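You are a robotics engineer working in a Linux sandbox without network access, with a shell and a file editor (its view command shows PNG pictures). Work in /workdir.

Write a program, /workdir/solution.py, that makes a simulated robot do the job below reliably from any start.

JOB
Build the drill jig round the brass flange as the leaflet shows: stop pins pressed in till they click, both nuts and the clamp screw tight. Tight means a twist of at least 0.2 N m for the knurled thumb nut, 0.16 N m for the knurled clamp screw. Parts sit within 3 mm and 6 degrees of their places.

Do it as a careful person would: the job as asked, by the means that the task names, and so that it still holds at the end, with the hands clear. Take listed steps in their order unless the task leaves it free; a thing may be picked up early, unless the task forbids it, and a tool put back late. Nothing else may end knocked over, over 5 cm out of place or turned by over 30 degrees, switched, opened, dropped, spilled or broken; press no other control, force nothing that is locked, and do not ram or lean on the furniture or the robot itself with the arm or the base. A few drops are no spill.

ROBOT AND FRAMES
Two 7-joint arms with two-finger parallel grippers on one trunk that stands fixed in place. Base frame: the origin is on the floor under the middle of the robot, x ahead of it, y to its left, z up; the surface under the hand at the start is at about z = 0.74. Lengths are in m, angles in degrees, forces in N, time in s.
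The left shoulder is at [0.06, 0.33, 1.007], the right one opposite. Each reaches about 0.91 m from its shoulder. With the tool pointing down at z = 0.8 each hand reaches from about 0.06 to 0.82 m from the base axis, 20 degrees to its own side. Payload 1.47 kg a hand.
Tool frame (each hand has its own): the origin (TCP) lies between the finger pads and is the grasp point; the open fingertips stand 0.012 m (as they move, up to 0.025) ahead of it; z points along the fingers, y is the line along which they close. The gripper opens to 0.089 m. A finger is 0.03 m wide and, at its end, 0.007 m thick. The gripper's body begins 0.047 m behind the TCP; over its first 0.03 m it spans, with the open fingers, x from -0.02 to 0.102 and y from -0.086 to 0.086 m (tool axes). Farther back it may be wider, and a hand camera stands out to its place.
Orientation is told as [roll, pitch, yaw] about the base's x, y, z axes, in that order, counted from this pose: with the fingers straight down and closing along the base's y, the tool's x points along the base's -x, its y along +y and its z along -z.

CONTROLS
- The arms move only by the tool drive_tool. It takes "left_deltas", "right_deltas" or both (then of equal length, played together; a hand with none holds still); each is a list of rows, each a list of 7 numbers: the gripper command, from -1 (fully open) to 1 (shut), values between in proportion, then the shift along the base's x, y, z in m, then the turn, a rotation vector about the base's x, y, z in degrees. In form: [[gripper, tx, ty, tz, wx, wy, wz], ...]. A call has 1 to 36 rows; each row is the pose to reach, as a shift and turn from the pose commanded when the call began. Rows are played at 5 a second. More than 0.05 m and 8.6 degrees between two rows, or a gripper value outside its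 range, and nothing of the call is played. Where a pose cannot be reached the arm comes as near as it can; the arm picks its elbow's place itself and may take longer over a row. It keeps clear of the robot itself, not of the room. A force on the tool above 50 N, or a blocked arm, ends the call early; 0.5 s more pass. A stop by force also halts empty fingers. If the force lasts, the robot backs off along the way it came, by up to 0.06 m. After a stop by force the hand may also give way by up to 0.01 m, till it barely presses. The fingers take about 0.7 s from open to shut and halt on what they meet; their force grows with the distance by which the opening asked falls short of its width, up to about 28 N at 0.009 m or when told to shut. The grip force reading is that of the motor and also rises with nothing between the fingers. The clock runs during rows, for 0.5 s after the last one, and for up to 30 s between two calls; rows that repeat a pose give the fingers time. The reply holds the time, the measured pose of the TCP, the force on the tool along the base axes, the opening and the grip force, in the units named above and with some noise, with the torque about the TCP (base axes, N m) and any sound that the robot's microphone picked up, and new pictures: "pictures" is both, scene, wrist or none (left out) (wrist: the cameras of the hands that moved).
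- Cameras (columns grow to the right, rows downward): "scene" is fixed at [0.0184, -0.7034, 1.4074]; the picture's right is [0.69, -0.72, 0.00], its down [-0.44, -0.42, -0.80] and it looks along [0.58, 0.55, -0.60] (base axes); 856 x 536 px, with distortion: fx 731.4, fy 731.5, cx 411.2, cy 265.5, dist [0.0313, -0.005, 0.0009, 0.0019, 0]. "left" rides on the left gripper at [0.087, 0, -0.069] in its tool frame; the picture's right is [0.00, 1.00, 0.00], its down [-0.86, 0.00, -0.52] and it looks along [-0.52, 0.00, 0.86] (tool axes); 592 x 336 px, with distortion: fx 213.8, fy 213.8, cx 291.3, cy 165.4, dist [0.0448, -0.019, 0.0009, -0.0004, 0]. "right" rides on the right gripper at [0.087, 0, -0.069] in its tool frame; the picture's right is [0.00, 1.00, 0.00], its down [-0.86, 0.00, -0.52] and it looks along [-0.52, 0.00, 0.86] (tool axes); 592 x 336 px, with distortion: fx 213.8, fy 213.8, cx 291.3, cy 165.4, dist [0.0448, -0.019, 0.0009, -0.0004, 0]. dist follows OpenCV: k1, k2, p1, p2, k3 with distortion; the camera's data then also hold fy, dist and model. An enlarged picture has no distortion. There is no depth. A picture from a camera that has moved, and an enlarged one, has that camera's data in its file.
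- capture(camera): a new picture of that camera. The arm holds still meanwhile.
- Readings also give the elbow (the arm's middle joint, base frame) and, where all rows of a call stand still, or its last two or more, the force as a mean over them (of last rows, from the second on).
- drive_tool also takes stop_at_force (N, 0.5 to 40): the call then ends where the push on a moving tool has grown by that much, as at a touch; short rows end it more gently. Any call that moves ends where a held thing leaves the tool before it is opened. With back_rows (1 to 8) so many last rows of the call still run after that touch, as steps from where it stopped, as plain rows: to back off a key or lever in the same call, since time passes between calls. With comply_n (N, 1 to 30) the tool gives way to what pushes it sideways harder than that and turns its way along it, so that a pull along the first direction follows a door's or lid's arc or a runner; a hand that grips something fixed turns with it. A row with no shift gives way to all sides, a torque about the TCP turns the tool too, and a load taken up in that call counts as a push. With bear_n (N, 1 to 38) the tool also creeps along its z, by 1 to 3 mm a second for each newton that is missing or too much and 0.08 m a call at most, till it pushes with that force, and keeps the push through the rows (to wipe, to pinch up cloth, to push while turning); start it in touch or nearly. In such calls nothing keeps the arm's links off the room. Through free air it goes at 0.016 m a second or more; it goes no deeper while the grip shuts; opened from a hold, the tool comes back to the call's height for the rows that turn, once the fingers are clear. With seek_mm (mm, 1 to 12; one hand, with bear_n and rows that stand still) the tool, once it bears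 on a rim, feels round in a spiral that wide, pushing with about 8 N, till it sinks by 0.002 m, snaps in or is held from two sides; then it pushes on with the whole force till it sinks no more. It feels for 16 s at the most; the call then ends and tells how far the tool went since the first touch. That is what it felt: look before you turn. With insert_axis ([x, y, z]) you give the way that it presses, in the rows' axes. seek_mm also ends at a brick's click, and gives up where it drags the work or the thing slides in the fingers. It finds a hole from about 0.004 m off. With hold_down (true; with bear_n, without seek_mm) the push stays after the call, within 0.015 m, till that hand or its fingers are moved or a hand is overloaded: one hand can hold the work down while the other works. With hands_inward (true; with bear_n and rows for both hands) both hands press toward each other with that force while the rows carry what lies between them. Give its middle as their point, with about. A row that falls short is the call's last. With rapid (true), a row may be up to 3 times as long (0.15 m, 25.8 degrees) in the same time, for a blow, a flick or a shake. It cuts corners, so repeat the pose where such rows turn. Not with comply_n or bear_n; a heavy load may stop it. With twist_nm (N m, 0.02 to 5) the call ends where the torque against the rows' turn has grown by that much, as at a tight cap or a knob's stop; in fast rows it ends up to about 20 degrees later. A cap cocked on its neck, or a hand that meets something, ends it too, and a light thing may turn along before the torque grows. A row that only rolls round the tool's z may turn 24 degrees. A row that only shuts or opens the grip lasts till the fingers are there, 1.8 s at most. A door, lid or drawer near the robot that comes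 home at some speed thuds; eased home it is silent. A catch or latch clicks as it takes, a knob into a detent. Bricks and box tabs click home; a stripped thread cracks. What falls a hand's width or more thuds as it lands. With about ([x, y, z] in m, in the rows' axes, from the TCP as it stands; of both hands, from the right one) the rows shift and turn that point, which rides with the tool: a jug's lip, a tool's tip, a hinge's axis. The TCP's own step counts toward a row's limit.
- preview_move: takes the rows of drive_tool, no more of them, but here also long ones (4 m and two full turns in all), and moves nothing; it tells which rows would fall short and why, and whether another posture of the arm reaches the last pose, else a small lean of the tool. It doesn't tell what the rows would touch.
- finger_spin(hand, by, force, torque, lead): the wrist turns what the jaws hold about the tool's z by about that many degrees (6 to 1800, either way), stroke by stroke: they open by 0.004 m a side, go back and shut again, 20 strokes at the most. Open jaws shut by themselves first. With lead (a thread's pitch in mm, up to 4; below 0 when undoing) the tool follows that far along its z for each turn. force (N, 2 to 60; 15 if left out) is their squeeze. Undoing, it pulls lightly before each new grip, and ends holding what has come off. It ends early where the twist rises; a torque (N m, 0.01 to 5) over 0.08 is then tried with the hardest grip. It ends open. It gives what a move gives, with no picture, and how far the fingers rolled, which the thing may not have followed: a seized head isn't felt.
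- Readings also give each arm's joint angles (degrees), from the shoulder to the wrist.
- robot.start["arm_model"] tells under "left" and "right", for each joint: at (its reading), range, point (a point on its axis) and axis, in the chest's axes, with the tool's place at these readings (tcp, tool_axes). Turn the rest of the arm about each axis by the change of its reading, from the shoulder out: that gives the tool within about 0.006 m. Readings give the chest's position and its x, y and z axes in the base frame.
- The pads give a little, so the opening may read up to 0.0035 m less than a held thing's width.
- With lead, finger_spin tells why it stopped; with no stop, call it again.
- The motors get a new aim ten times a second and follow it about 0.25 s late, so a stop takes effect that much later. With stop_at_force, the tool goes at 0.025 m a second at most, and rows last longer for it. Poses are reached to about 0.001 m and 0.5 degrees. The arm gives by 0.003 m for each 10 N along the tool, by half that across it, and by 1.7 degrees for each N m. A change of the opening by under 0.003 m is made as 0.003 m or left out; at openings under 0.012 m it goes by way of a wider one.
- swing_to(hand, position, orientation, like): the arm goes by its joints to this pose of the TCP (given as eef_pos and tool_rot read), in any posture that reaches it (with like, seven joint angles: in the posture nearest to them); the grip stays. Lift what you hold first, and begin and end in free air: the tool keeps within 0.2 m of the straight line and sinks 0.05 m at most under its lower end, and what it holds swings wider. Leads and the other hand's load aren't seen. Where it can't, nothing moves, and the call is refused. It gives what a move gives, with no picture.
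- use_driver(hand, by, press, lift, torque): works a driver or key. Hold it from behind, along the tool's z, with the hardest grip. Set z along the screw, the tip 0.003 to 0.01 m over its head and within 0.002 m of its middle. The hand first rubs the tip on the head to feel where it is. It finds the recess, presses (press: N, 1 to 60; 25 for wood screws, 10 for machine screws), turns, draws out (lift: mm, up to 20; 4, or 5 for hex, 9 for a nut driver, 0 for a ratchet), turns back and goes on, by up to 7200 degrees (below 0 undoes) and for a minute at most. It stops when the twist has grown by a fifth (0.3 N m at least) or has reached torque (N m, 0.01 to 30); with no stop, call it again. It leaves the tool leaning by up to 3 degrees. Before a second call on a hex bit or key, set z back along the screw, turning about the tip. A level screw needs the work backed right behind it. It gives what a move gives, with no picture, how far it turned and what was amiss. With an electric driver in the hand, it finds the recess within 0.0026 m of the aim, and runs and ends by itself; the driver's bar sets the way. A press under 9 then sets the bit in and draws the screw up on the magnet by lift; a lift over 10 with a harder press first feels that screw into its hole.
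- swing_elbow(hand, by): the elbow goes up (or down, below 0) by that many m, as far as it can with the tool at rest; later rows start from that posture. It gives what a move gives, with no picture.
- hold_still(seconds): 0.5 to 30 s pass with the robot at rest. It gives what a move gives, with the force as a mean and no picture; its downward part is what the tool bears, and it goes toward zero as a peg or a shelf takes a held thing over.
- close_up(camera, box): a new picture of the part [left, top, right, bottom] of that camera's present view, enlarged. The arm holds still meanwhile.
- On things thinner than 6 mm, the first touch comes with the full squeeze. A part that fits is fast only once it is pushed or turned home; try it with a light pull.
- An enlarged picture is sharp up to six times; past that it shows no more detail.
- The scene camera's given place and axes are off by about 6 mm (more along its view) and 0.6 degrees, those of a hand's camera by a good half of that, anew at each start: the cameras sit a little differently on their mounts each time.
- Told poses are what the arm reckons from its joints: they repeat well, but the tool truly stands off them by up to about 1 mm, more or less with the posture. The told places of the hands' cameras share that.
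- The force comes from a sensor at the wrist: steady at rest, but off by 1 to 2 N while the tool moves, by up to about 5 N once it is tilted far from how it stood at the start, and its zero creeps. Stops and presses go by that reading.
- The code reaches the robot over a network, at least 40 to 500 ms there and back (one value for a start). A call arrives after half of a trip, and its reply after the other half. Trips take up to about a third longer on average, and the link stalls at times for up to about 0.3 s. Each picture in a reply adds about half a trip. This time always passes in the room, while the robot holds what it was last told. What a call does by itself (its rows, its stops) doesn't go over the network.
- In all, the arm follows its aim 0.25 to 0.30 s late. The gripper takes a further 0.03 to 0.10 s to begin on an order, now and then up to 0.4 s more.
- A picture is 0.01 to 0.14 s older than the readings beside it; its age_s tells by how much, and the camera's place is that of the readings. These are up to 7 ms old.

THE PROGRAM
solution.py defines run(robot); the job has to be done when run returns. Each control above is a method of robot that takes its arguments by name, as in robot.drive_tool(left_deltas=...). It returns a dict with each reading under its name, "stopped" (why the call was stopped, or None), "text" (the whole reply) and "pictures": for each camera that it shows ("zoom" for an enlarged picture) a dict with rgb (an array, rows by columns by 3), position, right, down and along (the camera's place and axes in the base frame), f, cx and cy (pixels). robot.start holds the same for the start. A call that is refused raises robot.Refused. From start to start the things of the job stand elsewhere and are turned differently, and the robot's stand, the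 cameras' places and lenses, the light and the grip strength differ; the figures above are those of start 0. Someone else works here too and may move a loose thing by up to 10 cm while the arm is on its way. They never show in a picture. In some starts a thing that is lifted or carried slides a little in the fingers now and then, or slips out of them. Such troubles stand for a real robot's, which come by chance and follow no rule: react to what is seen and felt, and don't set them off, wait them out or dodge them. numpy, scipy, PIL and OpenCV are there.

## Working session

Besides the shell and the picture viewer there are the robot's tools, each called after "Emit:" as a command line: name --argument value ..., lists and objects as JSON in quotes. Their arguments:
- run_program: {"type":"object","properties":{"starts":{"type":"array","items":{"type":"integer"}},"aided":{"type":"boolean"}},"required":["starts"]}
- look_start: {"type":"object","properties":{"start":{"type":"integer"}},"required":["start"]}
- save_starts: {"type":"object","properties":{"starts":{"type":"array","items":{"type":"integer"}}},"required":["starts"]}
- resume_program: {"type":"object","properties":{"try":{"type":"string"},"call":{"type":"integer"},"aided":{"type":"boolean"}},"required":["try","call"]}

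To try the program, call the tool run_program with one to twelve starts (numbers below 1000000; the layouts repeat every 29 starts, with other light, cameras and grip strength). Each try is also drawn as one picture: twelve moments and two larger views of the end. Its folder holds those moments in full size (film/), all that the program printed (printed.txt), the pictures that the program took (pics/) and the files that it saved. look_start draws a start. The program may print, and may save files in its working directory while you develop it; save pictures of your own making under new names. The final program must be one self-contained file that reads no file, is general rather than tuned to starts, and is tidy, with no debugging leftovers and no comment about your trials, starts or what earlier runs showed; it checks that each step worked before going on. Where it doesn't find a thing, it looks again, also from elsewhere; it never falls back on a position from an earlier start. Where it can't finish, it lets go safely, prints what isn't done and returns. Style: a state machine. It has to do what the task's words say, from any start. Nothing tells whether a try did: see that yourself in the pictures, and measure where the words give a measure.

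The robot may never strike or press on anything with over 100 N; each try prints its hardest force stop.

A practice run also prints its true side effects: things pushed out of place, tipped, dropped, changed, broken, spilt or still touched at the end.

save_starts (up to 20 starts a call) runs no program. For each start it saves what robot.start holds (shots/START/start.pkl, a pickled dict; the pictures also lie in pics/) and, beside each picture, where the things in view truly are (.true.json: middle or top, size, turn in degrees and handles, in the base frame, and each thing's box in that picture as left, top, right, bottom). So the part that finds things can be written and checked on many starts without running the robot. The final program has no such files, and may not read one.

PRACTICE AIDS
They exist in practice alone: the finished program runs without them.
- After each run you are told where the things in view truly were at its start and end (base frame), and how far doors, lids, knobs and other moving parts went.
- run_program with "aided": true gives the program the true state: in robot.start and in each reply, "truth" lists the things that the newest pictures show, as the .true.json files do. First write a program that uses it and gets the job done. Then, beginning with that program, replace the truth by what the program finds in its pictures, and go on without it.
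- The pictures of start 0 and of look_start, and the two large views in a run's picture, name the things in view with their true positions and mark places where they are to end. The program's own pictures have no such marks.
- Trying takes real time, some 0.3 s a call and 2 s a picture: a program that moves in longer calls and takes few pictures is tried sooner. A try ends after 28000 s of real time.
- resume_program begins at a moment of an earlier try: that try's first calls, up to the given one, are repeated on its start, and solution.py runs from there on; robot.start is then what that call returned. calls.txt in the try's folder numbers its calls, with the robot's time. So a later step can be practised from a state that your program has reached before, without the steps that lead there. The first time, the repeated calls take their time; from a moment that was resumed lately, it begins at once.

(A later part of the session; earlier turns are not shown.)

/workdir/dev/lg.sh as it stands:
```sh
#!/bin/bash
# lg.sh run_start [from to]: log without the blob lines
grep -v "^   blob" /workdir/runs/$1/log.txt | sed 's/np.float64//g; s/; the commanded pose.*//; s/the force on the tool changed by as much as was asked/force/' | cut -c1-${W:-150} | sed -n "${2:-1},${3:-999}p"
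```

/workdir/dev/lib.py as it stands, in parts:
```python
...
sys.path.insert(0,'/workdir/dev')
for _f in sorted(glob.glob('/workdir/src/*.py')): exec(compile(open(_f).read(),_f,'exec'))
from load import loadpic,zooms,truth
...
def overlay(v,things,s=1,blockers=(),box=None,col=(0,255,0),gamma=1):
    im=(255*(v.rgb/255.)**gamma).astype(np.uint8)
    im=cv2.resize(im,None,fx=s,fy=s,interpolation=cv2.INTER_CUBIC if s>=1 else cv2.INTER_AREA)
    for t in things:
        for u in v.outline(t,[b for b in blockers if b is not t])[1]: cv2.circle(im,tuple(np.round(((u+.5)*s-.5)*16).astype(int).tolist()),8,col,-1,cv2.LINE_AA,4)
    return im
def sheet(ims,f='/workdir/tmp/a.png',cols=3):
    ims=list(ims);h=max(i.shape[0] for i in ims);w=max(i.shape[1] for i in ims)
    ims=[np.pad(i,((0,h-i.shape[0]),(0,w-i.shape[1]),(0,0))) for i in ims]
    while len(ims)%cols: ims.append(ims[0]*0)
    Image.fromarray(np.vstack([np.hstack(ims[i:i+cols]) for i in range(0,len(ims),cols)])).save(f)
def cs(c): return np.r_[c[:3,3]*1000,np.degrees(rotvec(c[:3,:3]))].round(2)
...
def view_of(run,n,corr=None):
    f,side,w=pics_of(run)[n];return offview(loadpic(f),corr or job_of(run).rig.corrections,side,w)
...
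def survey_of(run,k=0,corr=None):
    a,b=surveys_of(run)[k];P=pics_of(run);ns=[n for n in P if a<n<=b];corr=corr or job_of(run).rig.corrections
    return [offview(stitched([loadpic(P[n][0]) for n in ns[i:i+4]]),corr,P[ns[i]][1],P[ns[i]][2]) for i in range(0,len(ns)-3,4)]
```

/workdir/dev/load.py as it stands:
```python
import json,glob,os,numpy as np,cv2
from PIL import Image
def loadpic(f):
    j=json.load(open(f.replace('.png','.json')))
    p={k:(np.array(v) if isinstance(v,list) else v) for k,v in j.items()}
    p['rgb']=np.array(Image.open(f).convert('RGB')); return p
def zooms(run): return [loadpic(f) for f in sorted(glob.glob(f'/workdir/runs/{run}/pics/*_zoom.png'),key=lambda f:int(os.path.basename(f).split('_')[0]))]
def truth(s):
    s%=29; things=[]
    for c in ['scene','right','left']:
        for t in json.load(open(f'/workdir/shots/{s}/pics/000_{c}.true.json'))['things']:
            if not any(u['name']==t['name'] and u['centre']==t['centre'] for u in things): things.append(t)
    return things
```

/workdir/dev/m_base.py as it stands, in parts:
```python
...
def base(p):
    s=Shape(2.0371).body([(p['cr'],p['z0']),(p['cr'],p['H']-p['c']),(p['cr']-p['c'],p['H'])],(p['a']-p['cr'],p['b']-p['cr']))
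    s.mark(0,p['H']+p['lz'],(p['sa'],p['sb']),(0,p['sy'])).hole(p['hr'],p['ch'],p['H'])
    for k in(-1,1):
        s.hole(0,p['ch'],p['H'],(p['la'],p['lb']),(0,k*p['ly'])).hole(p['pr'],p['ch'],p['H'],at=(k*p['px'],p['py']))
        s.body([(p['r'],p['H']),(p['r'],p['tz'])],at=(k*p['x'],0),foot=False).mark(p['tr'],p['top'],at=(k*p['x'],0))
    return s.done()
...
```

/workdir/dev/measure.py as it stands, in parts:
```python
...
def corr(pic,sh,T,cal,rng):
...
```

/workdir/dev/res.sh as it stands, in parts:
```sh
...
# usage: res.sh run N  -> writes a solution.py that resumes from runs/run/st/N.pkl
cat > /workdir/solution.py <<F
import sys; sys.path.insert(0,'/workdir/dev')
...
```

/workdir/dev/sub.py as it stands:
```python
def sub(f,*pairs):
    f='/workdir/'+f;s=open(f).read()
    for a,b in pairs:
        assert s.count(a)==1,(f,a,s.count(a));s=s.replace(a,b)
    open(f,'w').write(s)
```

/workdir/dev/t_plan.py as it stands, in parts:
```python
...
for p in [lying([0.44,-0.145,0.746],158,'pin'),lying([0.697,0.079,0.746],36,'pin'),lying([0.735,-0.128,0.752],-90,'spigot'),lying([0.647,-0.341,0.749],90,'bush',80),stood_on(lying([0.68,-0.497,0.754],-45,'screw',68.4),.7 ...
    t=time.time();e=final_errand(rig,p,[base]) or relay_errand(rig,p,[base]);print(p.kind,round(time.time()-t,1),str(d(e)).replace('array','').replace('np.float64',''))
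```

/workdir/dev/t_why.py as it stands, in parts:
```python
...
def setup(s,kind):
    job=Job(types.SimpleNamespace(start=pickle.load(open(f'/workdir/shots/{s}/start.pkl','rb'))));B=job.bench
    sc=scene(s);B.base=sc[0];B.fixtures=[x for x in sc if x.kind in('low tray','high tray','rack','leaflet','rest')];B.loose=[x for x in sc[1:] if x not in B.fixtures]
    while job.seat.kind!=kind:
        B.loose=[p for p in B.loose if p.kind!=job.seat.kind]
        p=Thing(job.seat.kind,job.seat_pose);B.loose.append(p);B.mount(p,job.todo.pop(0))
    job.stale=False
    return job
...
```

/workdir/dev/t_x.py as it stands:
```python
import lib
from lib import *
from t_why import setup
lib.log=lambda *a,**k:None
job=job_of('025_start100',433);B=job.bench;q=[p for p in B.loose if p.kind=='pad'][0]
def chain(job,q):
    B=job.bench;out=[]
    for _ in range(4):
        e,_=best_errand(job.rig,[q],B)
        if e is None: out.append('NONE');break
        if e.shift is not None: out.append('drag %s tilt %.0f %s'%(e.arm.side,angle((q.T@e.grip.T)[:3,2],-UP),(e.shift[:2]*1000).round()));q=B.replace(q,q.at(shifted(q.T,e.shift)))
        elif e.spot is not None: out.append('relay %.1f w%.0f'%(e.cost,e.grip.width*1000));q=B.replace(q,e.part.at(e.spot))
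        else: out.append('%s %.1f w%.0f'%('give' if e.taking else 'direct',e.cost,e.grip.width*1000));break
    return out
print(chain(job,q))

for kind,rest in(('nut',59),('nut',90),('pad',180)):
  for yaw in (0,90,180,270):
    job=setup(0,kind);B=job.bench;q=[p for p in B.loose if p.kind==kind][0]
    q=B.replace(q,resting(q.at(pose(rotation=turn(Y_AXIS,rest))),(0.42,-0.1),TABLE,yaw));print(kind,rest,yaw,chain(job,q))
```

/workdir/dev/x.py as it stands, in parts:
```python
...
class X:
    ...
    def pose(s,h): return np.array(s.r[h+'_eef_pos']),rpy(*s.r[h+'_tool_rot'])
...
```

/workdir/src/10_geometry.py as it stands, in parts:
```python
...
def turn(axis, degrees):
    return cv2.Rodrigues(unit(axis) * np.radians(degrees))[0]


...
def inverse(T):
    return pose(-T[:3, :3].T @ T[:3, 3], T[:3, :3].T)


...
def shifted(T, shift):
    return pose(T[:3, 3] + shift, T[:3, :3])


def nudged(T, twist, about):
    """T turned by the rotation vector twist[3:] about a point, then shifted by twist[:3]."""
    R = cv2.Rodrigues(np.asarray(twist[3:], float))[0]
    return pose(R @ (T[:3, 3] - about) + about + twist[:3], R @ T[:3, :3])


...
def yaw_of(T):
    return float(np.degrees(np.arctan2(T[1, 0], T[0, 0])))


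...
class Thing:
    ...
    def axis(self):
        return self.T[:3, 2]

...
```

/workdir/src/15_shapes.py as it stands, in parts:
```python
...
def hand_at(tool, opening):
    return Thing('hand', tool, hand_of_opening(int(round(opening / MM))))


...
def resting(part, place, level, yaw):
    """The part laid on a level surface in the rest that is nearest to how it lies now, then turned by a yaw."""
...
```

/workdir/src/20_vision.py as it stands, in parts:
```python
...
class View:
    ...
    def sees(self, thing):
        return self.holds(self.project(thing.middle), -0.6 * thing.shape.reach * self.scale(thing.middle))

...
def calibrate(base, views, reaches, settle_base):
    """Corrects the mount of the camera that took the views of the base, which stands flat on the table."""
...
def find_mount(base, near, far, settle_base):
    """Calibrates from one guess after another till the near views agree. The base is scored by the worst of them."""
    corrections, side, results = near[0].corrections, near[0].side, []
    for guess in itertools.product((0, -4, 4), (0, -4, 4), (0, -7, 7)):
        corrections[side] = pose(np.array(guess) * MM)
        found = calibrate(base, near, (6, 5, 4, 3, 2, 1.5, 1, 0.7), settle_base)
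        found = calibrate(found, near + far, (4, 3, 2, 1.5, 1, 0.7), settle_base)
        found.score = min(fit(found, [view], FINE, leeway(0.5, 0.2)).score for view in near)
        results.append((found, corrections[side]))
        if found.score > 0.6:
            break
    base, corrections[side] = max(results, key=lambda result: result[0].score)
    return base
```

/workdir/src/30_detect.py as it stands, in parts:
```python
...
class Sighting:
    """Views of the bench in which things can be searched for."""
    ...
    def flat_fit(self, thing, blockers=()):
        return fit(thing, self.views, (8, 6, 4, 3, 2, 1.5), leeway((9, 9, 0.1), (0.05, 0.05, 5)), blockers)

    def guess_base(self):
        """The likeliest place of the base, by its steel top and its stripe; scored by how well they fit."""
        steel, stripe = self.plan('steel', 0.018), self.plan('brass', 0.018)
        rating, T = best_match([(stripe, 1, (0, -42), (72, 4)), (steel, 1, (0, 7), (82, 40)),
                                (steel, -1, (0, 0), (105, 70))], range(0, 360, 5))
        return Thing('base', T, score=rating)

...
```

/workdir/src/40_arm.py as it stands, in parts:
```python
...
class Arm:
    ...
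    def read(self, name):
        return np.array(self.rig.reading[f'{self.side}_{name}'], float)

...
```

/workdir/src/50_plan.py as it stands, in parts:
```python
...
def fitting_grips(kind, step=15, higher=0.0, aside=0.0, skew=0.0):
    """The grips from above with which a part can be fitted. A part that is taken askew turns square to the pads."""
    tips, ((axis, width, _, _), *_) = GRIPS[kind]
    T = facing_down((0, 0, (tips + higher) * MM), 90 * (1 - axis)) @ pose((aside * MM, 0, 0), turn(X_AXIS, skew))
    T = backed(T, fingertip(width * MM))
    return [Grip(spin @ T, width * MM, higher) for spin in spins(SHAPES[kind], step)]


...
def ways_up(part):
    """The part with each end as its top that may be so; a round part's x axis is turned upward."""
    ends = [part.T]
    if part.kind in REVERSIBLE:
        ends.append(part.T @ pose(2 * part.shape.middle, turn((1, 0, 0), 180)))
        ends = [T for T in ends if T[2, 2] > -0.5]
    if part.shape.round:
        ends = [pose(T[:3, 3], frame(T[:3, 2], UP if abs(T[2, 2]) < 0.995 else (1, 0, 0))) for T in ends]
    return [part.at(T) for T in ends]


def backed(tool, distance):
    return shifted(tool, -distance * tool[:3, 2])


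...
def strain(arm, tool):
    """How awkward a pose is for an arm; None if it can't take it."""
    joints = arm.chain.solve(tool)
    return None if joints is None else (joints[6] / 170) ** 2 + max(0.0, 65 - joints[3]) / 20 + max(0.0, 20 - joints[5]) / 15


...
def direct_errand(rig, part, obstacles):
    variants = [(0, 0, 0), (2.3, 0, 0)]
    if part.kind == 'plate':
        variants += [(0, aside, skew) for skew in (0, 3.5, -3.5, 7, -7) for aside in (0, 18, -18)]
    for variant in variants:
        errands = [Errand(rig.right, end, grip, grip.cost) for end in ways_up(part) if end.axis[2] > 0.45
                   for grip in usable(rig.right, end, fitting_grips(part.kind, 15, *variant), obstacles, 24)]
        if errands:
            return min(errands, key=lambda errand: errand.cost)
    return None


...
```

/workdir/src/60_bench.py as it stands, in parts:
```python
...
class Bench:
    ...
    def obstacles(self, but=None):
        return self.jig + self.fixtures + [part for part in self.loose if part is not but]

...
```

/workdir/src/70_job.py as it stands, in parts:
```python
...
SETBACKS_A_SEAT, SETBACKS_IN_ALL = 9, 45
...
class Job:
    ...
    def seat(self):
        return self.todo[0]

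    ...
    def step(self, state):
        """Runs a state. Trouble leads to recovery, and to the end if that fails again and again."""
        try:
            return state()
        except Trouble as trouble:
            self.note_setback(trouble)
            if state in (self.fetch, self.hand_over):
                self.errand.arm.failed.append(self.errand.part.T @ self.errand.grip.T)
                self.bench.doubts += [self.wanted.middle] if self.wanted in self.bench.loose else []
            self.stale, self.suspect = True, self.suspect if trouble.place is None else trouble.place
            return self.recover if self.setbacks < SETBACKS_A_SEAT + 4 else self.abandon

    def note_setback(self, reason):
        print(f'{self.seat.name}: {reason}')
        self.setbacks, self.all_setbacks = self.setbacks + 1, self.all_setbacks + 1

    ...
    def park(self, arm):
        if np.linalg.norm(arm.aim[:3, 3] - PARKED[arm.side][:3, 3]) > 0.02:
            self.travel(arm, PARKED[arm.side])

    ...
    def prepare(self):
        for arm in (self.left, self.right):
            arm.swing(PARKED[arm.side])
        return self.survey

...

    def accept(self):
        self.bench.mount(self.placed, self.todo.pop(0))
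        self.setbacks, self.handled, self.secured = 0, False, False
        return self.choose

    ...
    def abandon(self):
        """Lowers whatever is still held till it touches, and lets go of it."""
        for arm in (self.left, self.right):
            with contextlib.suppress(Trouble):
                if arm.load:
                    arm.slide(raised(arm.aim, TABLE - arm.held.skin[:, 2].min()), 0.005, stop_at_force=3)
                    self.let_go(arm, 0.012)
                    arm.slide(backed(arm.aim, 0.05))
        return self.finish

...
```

Emit:
run_program --starts '[100,25,1]'

```text
start 100: the program ran to its end; ended at 254 s after 165 calls; force stops 0; side effects: none; picture: runs/026_start100/film.png
truly, at the start (base frame, m): jig base middle [0.635, -0.142, 0.78], turned -173.0 degrees; rest bar middle [0.648, 0.118, 0.748], turned 141.0 degrees; spacer pillar middle [0.692, -0.007, 0.778], turned -13.0 degrees; thick washer middle [0.609, -0.334, 0.774], turned -86.0 degrees; rest bar middle [0.741, 0.127, 0.748], turned 130.0 degrees; spacer pillar middle [0.701, -0.065, 0.759], turned -32.0 degrees; thick washer middle [0.613, -0.394, 0.774], turned -86.0 degrees; centre spigot middle [0.523, -0.263, 0.755], turned -153.0 degrees; brass flange middle [0.583, -0.014, 0.766], turned 79.0 degrees; clamp pad middle [0.839, 0.114, 0.747], turned 121.0 degrees; drill bush middle [0.719, -0.455, 0.754], turned -87.0 degrees; drill bush middle [0.422, -0.29, 0.754], turned 46.0 degrees; drill bush middle [0.72, -0.253, 0.754], turned -18.0 degrees; drill bush middle [0.423, -0.226, 0.754], turned -123.0 degrees; bush plate middle [0.777, -0.14, 0.761], turned -87.0 degrees; stop pin middle [0.501, 0.043, 0.746], turned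 -119.0 degrees
truly, at the end (base frame, m): jig base middle [0.635, -0.142, 0.78], turned -173.0 degrees; rest bar middle [0.623, 0.118, 0.748], turned 141.0 degrees; spacer pillar middle [0.692, -0.006, 0.778], turned -13.0 degrees; thick washer middle [0.609, -0.334, 0.774], turned -86.0 degrees; rest bar middle [0.741, 0.127, 0.748], turned 130.0 degrees; spacer pillar middle [0.696, -0.064, 0.758], turned -22.0 degrees; thick washer middle [0.613, -0.394, 0.774], turned -86.0 degrees; centre spigot middle [0.506, -0.263, 0.752], turned -83.0 degrees; brass flange middle [0.583, -0.014, 0.766], turned 80.0 degrees; clamp pad middle [0.814, 0.115, 0.747], turned 121.0 degrees; drill bush middle [0.719, -0.455, 0.754], turned -87.0 degrees; drill bush middle [0.408, -0.29, 0.75], turned 80.0 degrees; drill bush middle [0.72, -0.253, 0.754], turned -18.0 degrees; drill bush middle [0.399, -0.226, 0.754], turned -123.0 degrees; bush plate middle [0.777, -0.14, 0.761], turned -87.0 degrees; stop pin middle [0.49, 0.022, 0.746], turned -119.0 degrees

start 25: the program ran to its end; ended at 288 s after 160 calls; force stops 0; side effects: none; picture: runs/026_start25/film.png
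truly, at the start (base frame, m): jig base middle [0.595, -0.233, 0.78], turned -90.0 degrees; rest bar middle [0.498, -0.091, 0.748], turned -48.0 degrees; spacer pillar middle [0.762, -0.126, 0.75], turned 2.0 degrees; thick washer middle [0.551, -0.403, 0.774], turned -90.0 degrees; rest bar middle [0.47, -0.152, 0.748], turned 25.0 degrees; spacer pillar middle [0.775, -0.347, 0.76], turned -178.0 degrees; thick washer middle [0.551, -0.463, 0.774], turned -90.0 degrees; centre spigot middle [0.683, -0.149, 0.755], turned -140.0 degrees; brass flange middle [0.491, 0.04, 0.748], turned -90.0 degrees; clamp pad middle [0.859, 0.015, 0.747], turned 97.0 degrees; drill bush middle [0.685, -0.294, 0.754], turned 54.0 degrees; drill bush middle [0.807, -0.523, 0.754], turned -95.0 degrees; drill bush middle [0.496, -0.263, 0.754], turned -50.0 degrees; drill bush middle [0.684, -0.231, 0.754], turned -55.0 degrees; bush plate middle [0.745, -0.233, 0.761], turned -90.0 degrees; stop pin middle [0.632, 0.074, 0.746], turned -95.0 degrees
truly, at the end (base frame, m): jig base middle [0.595, -0.233, 0.78], turned -90.0 degrees; rest bar middle [0.498, -0.091, 0.748], turned -48.0 degrees; spacer pillar middle [0.75, -0.126, 0.75], turned -178.0 degrees; thick washer middle [0.551, -0.403, 0.774], turned -90.0 degrees; rest bar middle [0.445, -0.152, 0.748], turned 25.0 degrees; spacer pillar middle [0.775, -0.347, 0.76], turned -178.0 degrees; thick washer middle [0.551, -0.463, 0.774], turned -90.0 degrees; centre spigot middle [0.671, -0.135, 0.752], turned -143.0 degrees; brass flange middle [0.491, 0.04, 0.748], turned -90.0 degrees; clamp pad middle [0.859, 0.04, 0.747], turned 97.0 degrees; drill bush middle [0.699, -0.348, 0.75], turned 23.0 degrees; drill bush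 middle [0.807, -0.523, 0.754], turned -95.0 degrees; drill bush middle [0.496, -0.263, 0.754], turned -50.0 degrees; drill bush middle [0.683, -0.207, 0.754], turned -55.0 degrees; bush plate middle [0.745, -0.233, 0.761], turned -90.0 degrees; stop pin middle [0.616, 0.073, 0.746], turned 175.0 degrees

start 1: the program ran to its end; ended at 85 s after 62 calls; force stops 0; side effects: none; picture: runs/026_start1/film.png
truly, at the start (base frame, m): jig base middle [0.41, -0.28, 0.78], turned -25.0 degrees; rest bar middle [0.637, 0.032, 0.748], turned -173.0 degrees; spacer pillar middle [0.563, -0.249, 0.76], turned 70.0 degrees; thick washer middle [0.501, -0.453, 0.774], turned -90.0 degrees; rest bar middle [0.609, -0.166, 0.748], turned -41.0 degrees; spacer pillar middle [0.606, -0.093, 0.778], turned -116.0 degrees; thick washer middle [0.501, -0.513, 0.774], turned -90.0 degrees; centre spigot middle [0.511, -0.163, 0.755], turned -129.0 degrees; brass flange middle [0.482, -0.065, 0.766], turned 61.0 degrees; clamp pad middle [0.692, 0.012, 0.747], turned 133.0 degrees; drill bush middle [0.592, -0.308, 0.754], turned 176.0 degrees; drill bush middle [0.73, -0.391, 0.754], turned 156.0 degrees; drill bush middle [0.339, -0.437, 0.754], turned -52.0 degrees; drill bush middle [0.568, -0.57, 0.754], turned 68.0 degrees; bush plate middle [0.72, -0.278, 0.761], turned -96.0 degrees; stop pin middle [0.632, -0.349, 0.746], turned -160.0 degrees
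truly, at the end (base frame, m): jig base middle [0.41, -0.28, 0.78], turned -25.0 degrees; rest bar middle [0.637, 0.032, 0.748], turned -173.0 degrees; spacer pillar middle [0.563, -0.249, 0.76], turned 70.0 degrees; thick washer middle [0.501, -0.453, 0.774], turned -90.0 degrees; rest bar middle [0.609, -0.166, 0.748], turned -41.0 degrees; spacer pillar middle [0.606, -0.093, 0.778], turned -116.0 degrees; thick washer middle [0.501, -0.513, 0.774], turned -90.0 degrees; centre spigot middle [0.511, -0.163, 0.755], turned -129.0 degrees; brass flange middle [0.482, -0.065, 0.766], turned 61.0 degrees; clamp pad middle [0.692, 0.012, 0.747], turned 133.0 degrees; drill bush middle [0.592, -0.308, 0.754], turned 176.0 degrees; drill bush middle [0.73, -0.391, 0.754], turned 156.0 degrees; drill bush middle [0.339, -0.437, 0.754], turned -52.0 degrees; drill bush middle [0.568, -0.57, 0.754], turned 68.0 degrees; bush plate middle [0.72, -0.278, 0.761], turned -96.0 degrees; stop pin middle [0.632, -0.349, 0.746], turned -160.0 degrees
```

```bash
cd /workdir && for s in 100 25 1; do echo == $s; W=150 dev/lg.sh 026_start$s | grep -v "^   found\|^   part"; done; tail -12 runs/026_start1/moves.txt | cut -c1-330
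```

```text
== 100
prepare 0 t=0 r=0 rest bar 1
survey 2 t=7 r=3 rest bar 1
calibrate 46 t=34 r=24 rest bar 1
   calibrated right [-0.7, -0.5, -1.9, 0.2, -0.1, -0.0] 0.73 o000
   calibrated left [-2.2, 0.8, -8.4, 0.3, 0.1, 0.1] 0.72 o001
take_stock 68 t=67 r=41 rest bar 1
choose 68 t=67 r=80 rest bar 1
end 68 cpu 39 real 80 mem 278
DRAG pad [0.839 0.114 0.747] axis [ 0. -0.  1.] left tilt 48 [-0.025  0.     0.   ]
   dragged [-24.1, 0.2, 0.2]mm [1.2, -0.1, 2.2] 
   after [-0.4, -0.0, 0.2, 0.2, -0.2, -0.0] 0.70 o003
DRAG bar [0.648 0.118 0.748] axis [-0. -0.  1.] left tilt 0 [-0.025  0.     0.   ]
   dragged [-23.7, 0.3, 1.1]mm [1.1, -0.1, 3.6] 
   after [-1.4, -0.7, -0.1, 0.3, -0.2, -0.2] 0.57 o005
DRAG pin [0.471 0.113 0.746] axis [ 0.13 -0.99 -0.  ] left tilt 20 [0.    0.025 0.   ]
   dragged [1.7, 23.6, -0.1]mm [-0.1, -1.8, 3.2] 
   after [-0.6, 1.3, -0.5, 0.1, 0.0, -0.1] 0.74 o007
DRAG bush [ 0.424 -0.227  0.754] axis [-0. -0.  1.] right tilt 0 [-0.025  0.     0.   ]
   dragged [-23.3, 0.2, 0.2]mm [1.1, -0.2, 5.8] 
   after [-1.2, -0.3, -0.2, -0.1, 0.2, -0.0] 0.82 o009
DRAG spigot [ 0.524 -0.263  0.755] axis [0. 0. 1.] right tilt 20 [-0.025  0.     0.   ]
   dragged [-25.3, 0.4, -2.8]mm [0.3, -0.1, 0.1] 
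   after [10.8, -0.3, -0.3, -0.9, -1.6, -0.0] 0.34 o011
DRAG pillar [ 0.702 -0.065  0.759] axis [-0.02  0.86 -0.5 ] right tilt 0 [-0.025  0.     0.   ]
   dragged [-25.0, 0.0, -1.8]mm [0.3, 1.2, 1.7] 
   after [0.6, -0.8, -0.0, -0.4, -0.3, -0.7] 0.23 o013
DRAG screw [ 0.78  -0.427  0.754] axis [1.   0.02 0.  ] right tilt 35 [-0.022 -0.013  0.   ]
   dragged [-19.9, -12.8, 0.0]mm [2.0, -0.7, 3.7] 
   after [0.4, 0.4, 0.0, -0.0, 0.3, -0.9] 0.21 o015
DRAG bush [ 0.423 -0.29   0.754] axis [-0.  0.  1.] right tilt 48 [-0.025  0.     0.   ]
   dragged [-25.0, 0.0, -3.4]mm [0.2, -0.1, -0.4] 
   after [0.3, -0.1, 0.2, -0.3, -0.2, 0.0] 0.21 o017
DRAG pin [0.502 0.043 0.746] axis [0.48 0.88 0.  ] left tilt 0 [-0.013 -0.022  0.   ]
   dragged [-11.9, -22.3, 0.7]mm [-0.3, 0.3, 3.8] 
   after [0.9, 1.8, -0.4, -0.1, 0.0, -0.2] 0.71 o019
Not done: rest bar 1, rest bar 2, spigot, stop pin 1, stop pin 2, flange, clamp pad, pillar 1, pillar 2, bush plate, washer 1, washer 2, thumb nut 1, 
== 25
prepare 0 t=0 r=0 rest bar 1
survey 2 t=8 r=3 rest bar 1
calibrate 46 t=46 r=28 rest bar 1
   calibrated right [-2.7, -2.8, -2.7, -0.2, -0.1, -0.3] 0.79 o000
   calibrated left [1.5, -1.8, -5.2, -0.0, 0.1, -0.4] 0.78 o001
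take_stock 68 t=85 r=47 rest bar 1
choose 68 t=85 r=79 rest bar 1
end 68 cpu 32 real 79 mem 278
DRAG pad [0.859 0.014 0.747] axis [0. 0. 1.] left tilt 48 [0.    0.025 0.   ]
   dragged [0.5, 22.1, -0.8]mm [-0.1, -1.6, 4.3] 
   after [-0.7, 3.1, 0.0, -0.1, 0.0, -0.0] 0.70 o003
DRAG bar [ 0.47  -0.152  0.748] axis [-0. -0.  1.] left tilt 0 [-0.025  0.     0.   ]
   dragged [-23.3, -0.0, -0.1]mm [1.5, 0.1, 2.8] 
   after [-2.1, 0.4, -0.1, 0.2, 0.2, 0.1] 0.73 o005
DRAG pin [ 0.436 -0.257  0.746] axis [-0.96 -0.28  0.  ] right tilt 20 [-0.022 -0.013  0.   ]
   dragged [-19.9, -11.5, -0.3]mm [1.7, 0.8, 4.3] 
   after [-2.0, 0.1, -0.4, 0.0, -0.1, 0.2] 0.75 o007
DRAG bush [ 0.684 -0.232  0.754] axis [ 0. -0.  1.] right tilt 0 [0.    0.025 0.   ]
   dragged [0.8, 23.0, 0.5]mm [-0.9, -1.7, 4.8] 
   after [-1.7, 1.5, -0.0, -0.1, -0.0, 0.0] 0.83 o009
DRAG spigot [ 0.683 -0.15   0.755] axis [-0. -0.  1.] right tilt 20 [-0.012  0.022  0.   ]
   dragged [-13.0, 21.6, -2.9]mm [-0.4, -0.3, 0.3] 
   after [0.7, -1.0, -0.0, -0.5, 0.1, 0.0] 0.35 o011
DRAG pillar [ 0.763 -0.127  0.75 ] axis [-0.03  1.   -0.  ] right tilt 20 [-0.025  0.     0.   ]
   dragged [-25.0, 0.1, -2.3]mm [0.0, 0.2, 0.3] 
   after [12.9, -0.2, 0.0, 0.5, 0.0, 0.1] 0.75 o013
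DRAG screw [ 0.816 -0.313  0.754] axis [ 0.03  1.   -0.  ] right tilt 35 [0.    0.025 0.   ]
   dragged [-0.2, 24.8, -3.2]mm [-2.4, 1.2, 3.7] 
   after [-1.0, -0.4, 0.0, -0.1, -0.0, -4.7] 0.19 o015
DRAG bush [ 0.685 -0.295  0.754] axis [0. 0. 1.] right tilt 48 [ 0.    -0.025  0.   ]
trouble the bush is not where it was
DRAG pin [0.633 0.074 0.746] axis [0.07 1.   0.  ] left tilt 0 [-0.025  0.     0.   ]
   dragged [-23.5, 0.9, -0.7]mm [0.6, 1.1, 2.5] 
   after [7.9, -1.9, 0.0, -0.0, 0.0, -0.1] 0.76 o018
Not done: rest bar 1, rest bar 2, spigot, stop pin 1, stop pin 2, flange, clamp pad, pillar 1, pillar 2, bush plate, washer 1, washer 2, thumb nut 1, 
== 1
prepare 0 t=0 r=0 rest bar 1
survey 2 t=8 r=3 rest bar 1
calibrate 46 t=44 r=27 rest bar 1
   calibrated right [-0.9, 1.6, -4.3, -0.6, -0.3, 0.1] 0.24 o000
rest bar 1: the views of the base do not agree
recover 58 t=60 r=55 rest bar 1
choose 60 t=80 r=61 rest bar 1
end 60 cpu 19 real 61 mem 221
pad none
bar none
pin none
bush none
spigot none
pillar none
screw none
bush none
pin none
Not done: rest bar 1, rest bar 2, spigot, stop pin 1, stop pin 2, flange, clamp pad, pillar 1, pillar 2, bush plate, washer 1, washer 2, thumb nut 1, 
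51 drive_tool right 11 {} [0.4029, -0.2858, 0.8853] [-0.1, 0.1, 147.4] [0.1, -0.1, -0.3] [0.02, 0.01, 0.0] 0.0888 [-8.3, -18.1, 15.5, 149.2, 6.4, 48.3, 34.9] t=52.7 []
52 close_up right
53 preview_move right 10 {}  ['every row is in reach']
54 drive_tool right 11 {} [0.4028, -0.2862, 0.8853] [0.0, 0.1, -132.9] [0.1, -0.3, 0.1] [0.04, 0.01, 0.0] 0.0888 [3.6, -17.5, 3.6, 149.2, 1.5, 48.2, -41.1] t=56.2 []
55 close_up right
56 preview_move right 11 {}  ['every row is in reach']
57 drive_tool right 12 {} [0.4031, -0.2863, 0.8849] [0.0, 0.1, -52.7] [0.0, -0.4, -0.3] [0.06, 0.0, 0.0] 0.0888 [12.7, -17.4, -5.4, 149.1, -2.1, 48.3, -118.4] t=60.0 []
58 close_up right
59 drive_tool right 1 {} [0.4031, -0.2863, 0.8849] [0.0, 0.1, -52.8] [-0.2, -0.6, 0.0] [0.09, -0.02, -0.01] 0.0888 [12.6, -17.4, -5.4, 149.1, -2.1, 48.3, -118.4] t=78.3 []
60 drive_tool right 6 {} [0.4026, -0.2861, 0.935] [0.0, 0.1, -52.8] [-0.1, -0.5, -0.3] [0.08, -0.01, -0.01] 0.0888 [12.7, -22.2, -5.2, 144.2, -2.2, 57.9, -118.1] t=80.3 []
61 preview_move right 18 {}  ['every row is in reach']
62 drive_tool right 19 {} [0.3199, -0.4503, 0.9802] [0.2, 0.1, 164.7] [0.0, 0.1, 0.0] [0.0, 0.0, -0.01] 0.0888 [-28.0, -38.0, 2.7, 147.8, 1.6, 70.0, -11.1] t=85.1 []
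```

```bash
cd /workdir/dev && cat > t_y.py <<'E'
import lib
from lib import *
lib.log=print
run='026_start1';corr={'left':np.eye(4),'right':np.eye(4)}
V=survey_of(run,0,corr);S=Sighting(V);g=S.guess_base();print(g.T[:3,3],yaw_of(g.T),g.score)
b=S.flat_fit(g);print(b.T[:3,3],yaw_of(b.T),b.score)
N=[view_of(run,n,corr) for n in(49,52,55,58)]
sheet([cv2.resize(overlay(v,[b],gamma=.7),(592,336)) for v in N+[v for v in V if v.sees(b)]],cols=3)
print([v.side for v in V if v.sees(b)])
E
python t_y.py
```

```text
[ 0.403 -0.283  0.74 ] -24.999999999999986 1.0957838296890259
[ 0.403 -0.286  0.74 ] -25.523377026265454 0.3653161234006452
['left', 'right', 'right', 'right']
```

View /workdir/tmp/a.png

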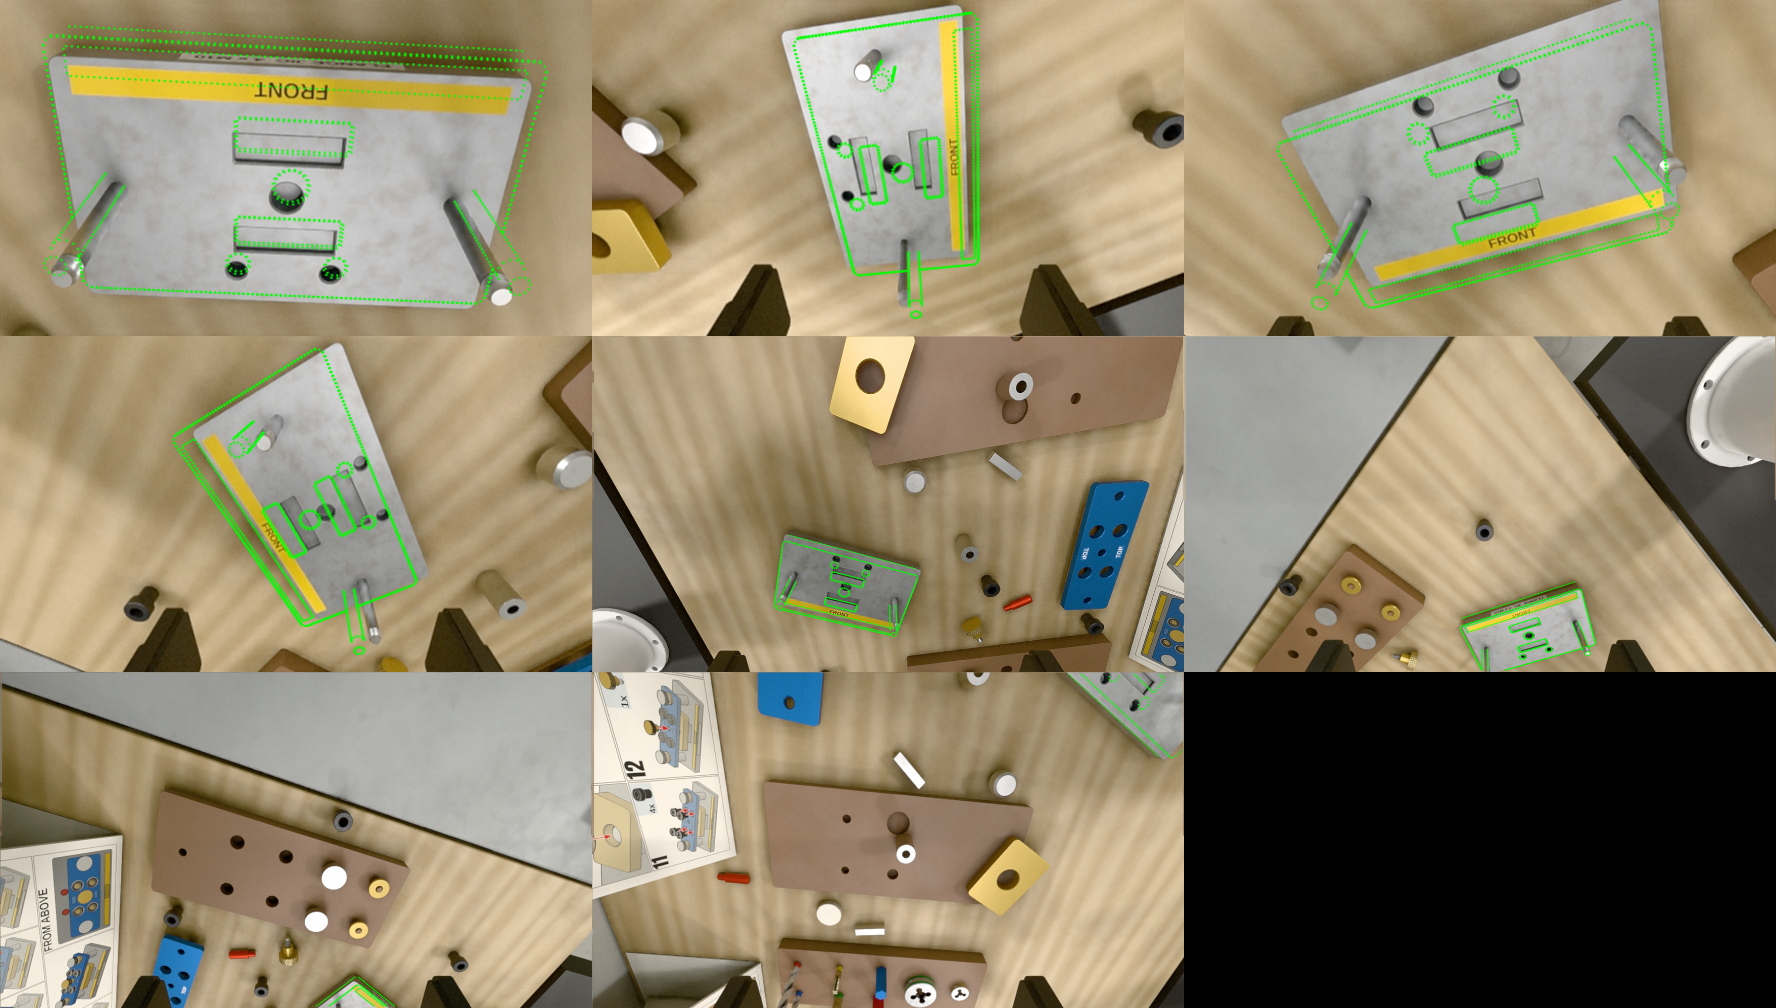

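```bash
cd /workdir/dev && python - <<'E'
from sub import sub
sub('src/20_vision.py',
("""    for guess in itertools.product((0, -4, 4), (0, -4, 4), (0, -7, 7)):
        corrections[side] = pose(np.array(guess) * MM)
        found = calibrate(base, near, (6, 5, 4, 3, 2, 1.5, 1, 0.7), settle_base)
""","""    for z, y, x in itertools.product((0, -6 * MM, 6 * MM), repeat=3):
        corrections[side] = pose((0, 0, z) if settle_base else (x, y, z))
        found = base.at(shifted(base.T, (x, y, 0))) if settle_base else base
        found = calibrate(found, near, (8, 6, 5, 4, 3, 2, 1.5, 1, 0.7), settle_base)
"""))
E
cat > t_y.py <<'E'
import lib
from lib import *
lib.log=print
rng=np.random.default_rng(0)
run='026_start1';corr={'left':np.eye(4),'right':np.eye(4)}
V=survey_of(run,0,corr);S=Sighting(V);g=S.guess_base();b=S.flat_fit(g)
N=[view_of(run,n,corr) for n in(49,52,55,58)];far=[v for v in V if v.side=='right' and v.sees(b)]
t=time.time();r=find_mount(b,N,far,True);print(r.T[:3,3],yaw_of(r.T),r.score,cs(corr['right']),time.time()-t)
true=corr['right'].copy();told=[v.told@true for v in N+far]
for k in range(16):
    err=nudged(np.eye(4),np.r_[rng.normal(0,(3,3,5))*MM,np.radians(rng.normal(0,.3,3))],np.zeros(3))
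    for v,T in zip(N+far,told): v.told=T@inverse(err)
    d=rng.normal(0,6,2)*MM*(k<8);t=time.time()
    q=find_mount(r.at(nudged(r.T,[*d,0,0,0,np.radians(rng.normal(0,1.5))*(k<8)],r.middle)),N if k<8 else N[1:3],far,k<8)
    print((d*1000).round(),cs(err)[:3],round(q.score,2),cs(inverse(err)@corr['right']),round(time.time()-t))
E
python t_y.py
```

```text
[ 0.41 -0.28  0.74] -25.548624422890125 0.7287593215510093 [-0.83  2.09 -4.06 -0.54 -0.25  0.09] 2.1224136352539062
[8. 6.] [ 0.38 -0.4   3.2 ] 0.73 [-0.03 -0.   -0.04 -0.    0.    0.  ] 1
[-4. -3.] [-3.8  -1.87  0.21] 0.73 [ 0.09  0.09 -0.02  0.01 -0.01  0.01] 1
[5. 1.] [ 1.23  3.13 -0.64] 0.73 [-0.07 -0.15  0.03 -0.02  0.01  0.01] 1
[3. 1.] [-2.77 -1.37  1.1 ] 0.73 [ 0.07  0.04 -0.03  0.   -0.01  0.  ] 1
[8. 5.] [-1.96 -0.39  3.92] 0.73 [ 0.   -0.04 -0.04 -0.01 -0.   -0.  ] 3
[-7. -0.] [-0.94  4.37  9.8 ] 0.73 [ 0.06 -0.16 -0.04 -0.02 -0.01  0.01] 1
[-3. -7.] [-3.87  1.19  2.15] 0.73 [ 0.16  0.03  0.04  0.   -0.02 -0.  ] 1
[-13.   0.] [-1.49  0.99 -1.29] 0.73 [ 0.08 -0.1   0.01 -0.02 -0.02  0.  ] 2
[0. 0.] [ 3.01 -1.85  9.11] 0.73 [ 0.05  0.18  0.08  0.01 -0.   -0.01] 0
[ 0. -0.] [-1.9  -1.13 -5.46] 0.73 [ 0.31  0.22  0.06  0.02 -0.04 -0.02] 0
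[ 0. -0.] [-0.86  4.72 -2.16] 0.73 [ 0.22 -0.03  0.07 -0.01 -0.03 -0.01] 0
[-0. -0.] [-4.2   1.51  4.95] 0.73 [ 0.3   0.05  0.05 -0.   -0.03 -0.02] 0
[ 0. -0.] [-6.75  1.16 -2.91] 0.73 [ 0.44  0.1   0.04 -0.   -0.06 -0.02] 0
[-0. -0.] [2.18 2.53 5.82] 0.73 [ 0.14 -0.05  0.06 -0.02 -0.02 -0.  ] 0
[0. 0.] [-4.27  0.78 -2.84] 0.73 [ 0.31  0.12  0.07  0.01 -0.04 -0.02] 0
[0. 0.] [3.13 4.21 5.75] 0.73 [ 0.13  0.03  0.07 -0.   -0.01 -0.01] 1
```

```bash
cd /workdir/dev && cat > t_z.py <<'E'
import lib
from lib import *
from t_why import setup
lib.log=lambda *a,**k:None
job=setup(0,'nut');B=job.bench;q=[p for p in B.loose if p.kind=='nut'][0];O=B.obstacles(q)
for yaw in range(0,360,45):
    p=ways_up(resting(q.at(pose(rotation=turn(Y_AXIS,59))),(0.42,-0.03),TABLE,yaw))[0]
    r=[]
    for g in fitting_grips('nut',90):
        tool=p.T@g.T;r.append((round(gap(hand_at(tool,.035).skin,[],.01)*1000,1),round(gap(hand_at(backed(tool,.03),.035).skin,O,.01)*1000,1),strain(job.right,tool),strain(job.right,backed(tool,.06))))
    print(yaw,p.axis.round(2),[x for x in r if x[0]>-12])
E
python t_z.py | sed 's/np.float64//g'
```

```text
0 [0.86 0.   0.52] [((-9.6), (-8.8), (0.5522537090200899), None), ((-2.3), (3.9), (1.2509471056409567), None), ((-9.6), (-8.8), (0.8384995814870828), None)]
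45 [0.61 0.61 0.52] [((-9.6), (-3.5), None, None), ((-2.3), (2.0), None, None), ((-9.6), (-3.5), None, None)]
90 [0.   0.86 0.52] [((-9.6), (5.8), (0.46485327862261333), (1.5066106864330382)), ((-2.3), 10.0, (0.8216978608019836), (1.7736584956706556)), ((-9.6), (5.8), (0.14217984353117366), (1.121957894792669))]
135 [-0.61  0.61  0.52] [((-9.6), (5.8), (0.49188721512222644), (0.5137235582946065)), ((-2.3), 10.0, (0.7866410994237731), (0.7595559923065714)), ((-9.6), (5.8), (0.12780438365690514), (0.11703039267275837))]
180 [-0.86  0.    0.52] [((-9.6), (5.8), (0.3993847410447726), (0.42987782278259135)), ((-2.3), 10.0, None, (0.8698687519838051)), ((-9.6), (5.8), (0.18219579222401416), (0.1625275648763628))]
225 [-0.61 -0.61  0.52] [((-9.6), (5.8), None, None), ((-2.3), 10.0, None, None), ((-9.6), (5.8), None, None)]
270 [-0.   -0.86  0.52] [((-9.6), (1.6), (0.16323442622356715), (0.1459934395738736)), ((-2.3), 10.0, (0.8712278379366476), (0.8309456117159598)), ((-9.6), (5.8), (0.4288868048471163), (0.4580918110387096))]
315 [ 0.61 -0.61  0.52] [((-9.6), (-4.9), (0.1254309406403705), (0.11505940308675626)), ((-2.3), (-5.0), (0.780633690558236), (0.7544292961185199)), ((-9.6), (-4.9), (0.4966356343606238), (0.5179395792487966))]
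```

```bash
cd /workdir/dev && python - <<'E'
from sub import sub
sub('src/50_plan.py',
("""    if part.kind == 'plate':
        variants +=""","""    if part.shape.round:
        variants += [(higher, aside, 0) for higher in (0, 2.3) for aside in (6, -6)]
    elif part.kind == 'plate':
        variants +="""))
E
python t_x.py; (timeout 500 python t_seq.py $(seq 0 14) > ../tmp/sa.txt 2>&1 & timeout 500 python t_seq.py $(seq 15 28) > ../tmp/sb.txt 2>&1; wait); cat ../tmp/sa.txt ../tmp/sb.txt | cut -c1-230
```

```text
['drag left tilt 48 [-22. -13.]', 'relay 11.1 w32', 'direct 0.0 w32']
nut 59 0 ['relay 6.9 w28', 'direct 0.9 w28']
nut 59 90 ['direct 0.8 w28']
nut 59 180 ['relay 6.9 w28', 'direct 0.9 w28']
nut 59 270 ['direct 2.0 w28']
nut 90 0 ['give 6.5 w16']
nut 90 90 ['give 6.5 w16']
nut 90 180 ['give 6.5 w16']
nut 90 270 ['give 6.5 w16']
pad 180 0 ['give 7.3 w24']
pad 180 90 ['give 7.3 w24']
pad 180 180 ['give 7.3 w24']
pad 180 270 ['give 7.3 w24']
0 bar:rL4 d0 11
1 pin:rR6 g2 11
2 pin:rR4 g2 8
3  12
4 pil:rR4 g2 16
5  11
6 bar:rR5 d0 13
7 scr:rR4 g2j-159 10
8 pin:rR4 g2 11
9 bar:rL4 d0 | scr:rR4 g2j-154 12
10 pin:rL6 g2 14
11  13
12 pin:rL5 g2 19
13 pad:rL4 d0 | scr:rR4 g2j-154 13
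14  6
15  12
16 bus:rR4 d0(room 1.0) | scr:rR4 g1j-150 15
17 bar:rL4 d0 | spi:g4(room 1.3) 15
18 scr:rR2 g4j-160 8
19 pin:g6 15
20 bar:g4 | pin:rL7 g2 | scr:rR4 g2j-148 15
21  15
22  8
23 pin:g4 12
24  10
25 pad:rL4 d0 12
26 bus:rR4 d0(room 1.0) 12
27  12
28 pin:rL4 g2 11
```

```bash
cd /workdir/dev && python - <<'E'
from sub import sub
sub('src/70_job.py',
("""            self.stale, self.suspect = True, self.suspect if trouble.place is None else trouble.place
            return self.recover if self.setbacks < SETBACKS_A_SEAT + 4 else self.abandon
""","""            self.suspect = self.suspect if trouble.place is None else trouble.place
        except (ValueError, cv2.error) as error:
            self.note_setback(f'a measurement gave no result ({error})')
        self.stale = True
        return self.recover if self.setbacks < SETBACKS_A_SEAT + 4 else self.abandon
"""),
("""        for arm in (self.left, self.right):
            with contextlib.suppress(Trouble):
                if arm.load:""","""        for arm in (self.left, self.right):
            with contextlib.suppress(Trouble, ValueError):
                if arm.load:"""),
("""            with contextlib.suppress(Trouble):
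                self.park(arm)""","""            with contextlib.suppress(Trouble, ValueError):
                self.park(arm)"""),
("""    def accept(self):
""","""    def accept(self):
        print(f'{self.seat.name}: fitted')
"""))
E
cat > build.py <<'E'
# writes solution.py from src/ without the log lines
import glob,re,ast,collections
text=''.join(open(f).read() for f in sorted(glob.glob('/workdir/src/*.py')))
text=''.join(l for l in text.splitlines(True) if not re.match(r'\s*log\(',l))
text=re.sub(r'\n+(# -{60,} .*)\n',r'\n\n\n\1\n',text)
assert not re.search(r'(?<![.\w])log\(',text)
tree=ast.parse(text)
open('/workdir/solution.py','w').write(text)
words=collections.Counter(re.findall(r'\w+',text))
for n in ast.walk(tree):
    if isinstance(n,(ast.FunctionDef,ast.ClassDef)):
        if words[n.name]<2: print('unused',n.name)
    if isinstance(n,ast.FunctionDef):
        names=[x for x in ast.walk(n) if isinstance(x,ast.Name)]
        loaded={x.id for x in names if isinstance(x.ctx,ast.Load)}
        for v in ({x.id for x in names}|{a.arg for a in n.args.args})-loaded-{'_','self'}: print('unused',v,'in',n.name)
    if isinstance(n,ast.Name) and n.id.isupper() and len(n.id)>1 and words[n.id]<2: print('unused',n.id)
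stored={n.attr for n in ast.walk(tree) if isinstance(n,ast.Attribute) and isinstance(n.ctx,ast.Store)}
print('attributes never read',stored-{n.attr for n in ast.walk(tree) if isinstance(n,ast.Attribute) and isinstance(n.ctx,ast.Load)})
L=text.splitlines();print(len(L),'lines; over 120:',sum(len(l)>120 for l in L),'longest',max(map(len,L)))
E
python build.py; awk 'length>120 && !/^ *log\(/ {print FILENAME":"FNR": "$0}' ../src/*.py
```

```text
unused run
unused total_of in plan
attributes never read set()
2307 lines; over 120: 26 longest 130
../src/15_shapes.py:52:     'rest': Shape().block((0, 0), (60, 26), -16, -9).block((50, 0), (10, 26), -9, 0).block((-50, 0), (10, 26), -9, 0).packed(),
../src/20_vision.py:18:         self.smoothed = cv2.GaussianBlur((GRADES * np.sqrt(np.arange(256) + 4)).astype(np.uint16)[self.rgb], (0, 0), 0.7)
../src/20_vision.py:199:             pull = belief @ np.concatenate([departure(base.T, expected, base.shape), mount[:3, 3], rotvec(mount[:3, :3])])
../src/30_detect.py:80:                 cv2.fillConvexPoly(mask, cv2.convexHull(view.project(points).clip(-9999, 9999).round().astype(np.int32)), 1)
../src/30_detect.py:161:         palettes = {side: Palette([view for view in views if view.side == side]) for side in {view.side for view in views}}
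../src/30_detect.py:182:                 total_of += ahead * cv2.warpPerspective(image, warp, PLAN_SIZE, flags=cv2.INTER_LINEAR | cv2.WARP_INVERSE_MAP)
../src/30_detect.py:256:         """The patches of a stuff on the bench that the things don't account for: (area, view, pixel), the largest first."""
../src/30_detect.py:335:                        for k, guess in enumerate(guesses[:effort]) for way in range(0, 360, 45) for lean in (15, 32, 48)]
../src/30_detect.py:337:             others = [self.judged(guess, known) for guess in leaning[:2 + effort // 4] if guess.score > 0.8 * guesses[0].score]
../src/30_detect.py:369:         """Parts for a list of kinds: where they were, in plain sight, in their seat, on the jig, or wherever likeliest."""
../src/40_arm.py:43:         """The place in line with the shoulder and a position whose level distance from the shoulder is within limits."""
../src/40_arm.py:62:                 return joints if easy and (np.abs(joints - self.limits.mean(1)) < np.ptp(self.limits, 1) / 2 - 8).all() \
../src/40_arm.py:91:     `load` is what it holds, placed in the tool's frame, and `pinch` the grip; `failed` lists poses of grips that failed.
../src/50_plan.py:80:             groups += [(pose(rotation=np.column_stack([across, closing, ahead])), width * MM, origins[alike], costs[alike])
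../src/50_plan.py:135:     return None if joints is None else (joints[6] / 170) ** 2 + max(0.0, 65 - joints[3]) / 20 + max(0.0, 20 - joints[5]) / 15
../src/50_plan.py:146:         if min(gap(hand_at(backed(tool, back), opening).skin, obstacles, 0.002) for back in (0, 0.02, 0.04, STANDOFF)) > 0.7 * MM:
../src/50_plan.py:150:             failures = sum(np.linalg.norm(T[:3, 3] - tool[:3, 3]) < 0.012 and turn_between(T, tool) < 20 for T in arm.failed)
../src/50_plan.py:191:                and giver.gap(hand_at(backed(grip.T, 0.012), grip.opening).skin, 0.012) > (0.008 if part.shape.round else 0)]
../src/50_plan.py:201:                 tools = [(rig.left, T @ giving.T), (rig.right, T @ taking.T), (rig.right, backed(T @ taking.T, STANDOFF))]
../src/50_plan.py:203:                 if None not in costs and all(gap(hand_at(tool, 0.05).skin, obstacles, 0.03) > 0.025 for _, tool in tools):
../src/50_plan.py:346:         high, inward = raised(T, level - apply(T, points)[:, 2].min()), unit((arm.chain.shoulder - T[:3, 3]) * (1, 1, 0))
../src/50_plan.py:348:         return next((other for other in drawn if arm.chain.solve(other) is not None), high) if high[2, 3] > T[2, 3] else T
../src/60_bench.py:70:             wide = fit(self.base, views, (8, 6, 4, *COARSE, *FINE), leeway((8, 8, 0.1), (0.05, 0.05, 5)), self.jig[1:] + blockers)
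../src/60_bench.py:107:         """Finds the fixtures, and the parts for the seats. The first of these may be on the jig if it has been handled."""
../src/70_job.py:28:     return axes, [nudged(arm.held.T, [*(axes @ (aside, 0, rise) * MM), *(np.radians(degrees) * axes[:, 1])], arm.tool[:3, 3])
../src/70_job.py:432:         self.expect(arm, arm.drive(between(arm.aim, raised(tool, height + 0.007), 0.015) + [raised(tool, height + 0.005)]))
```

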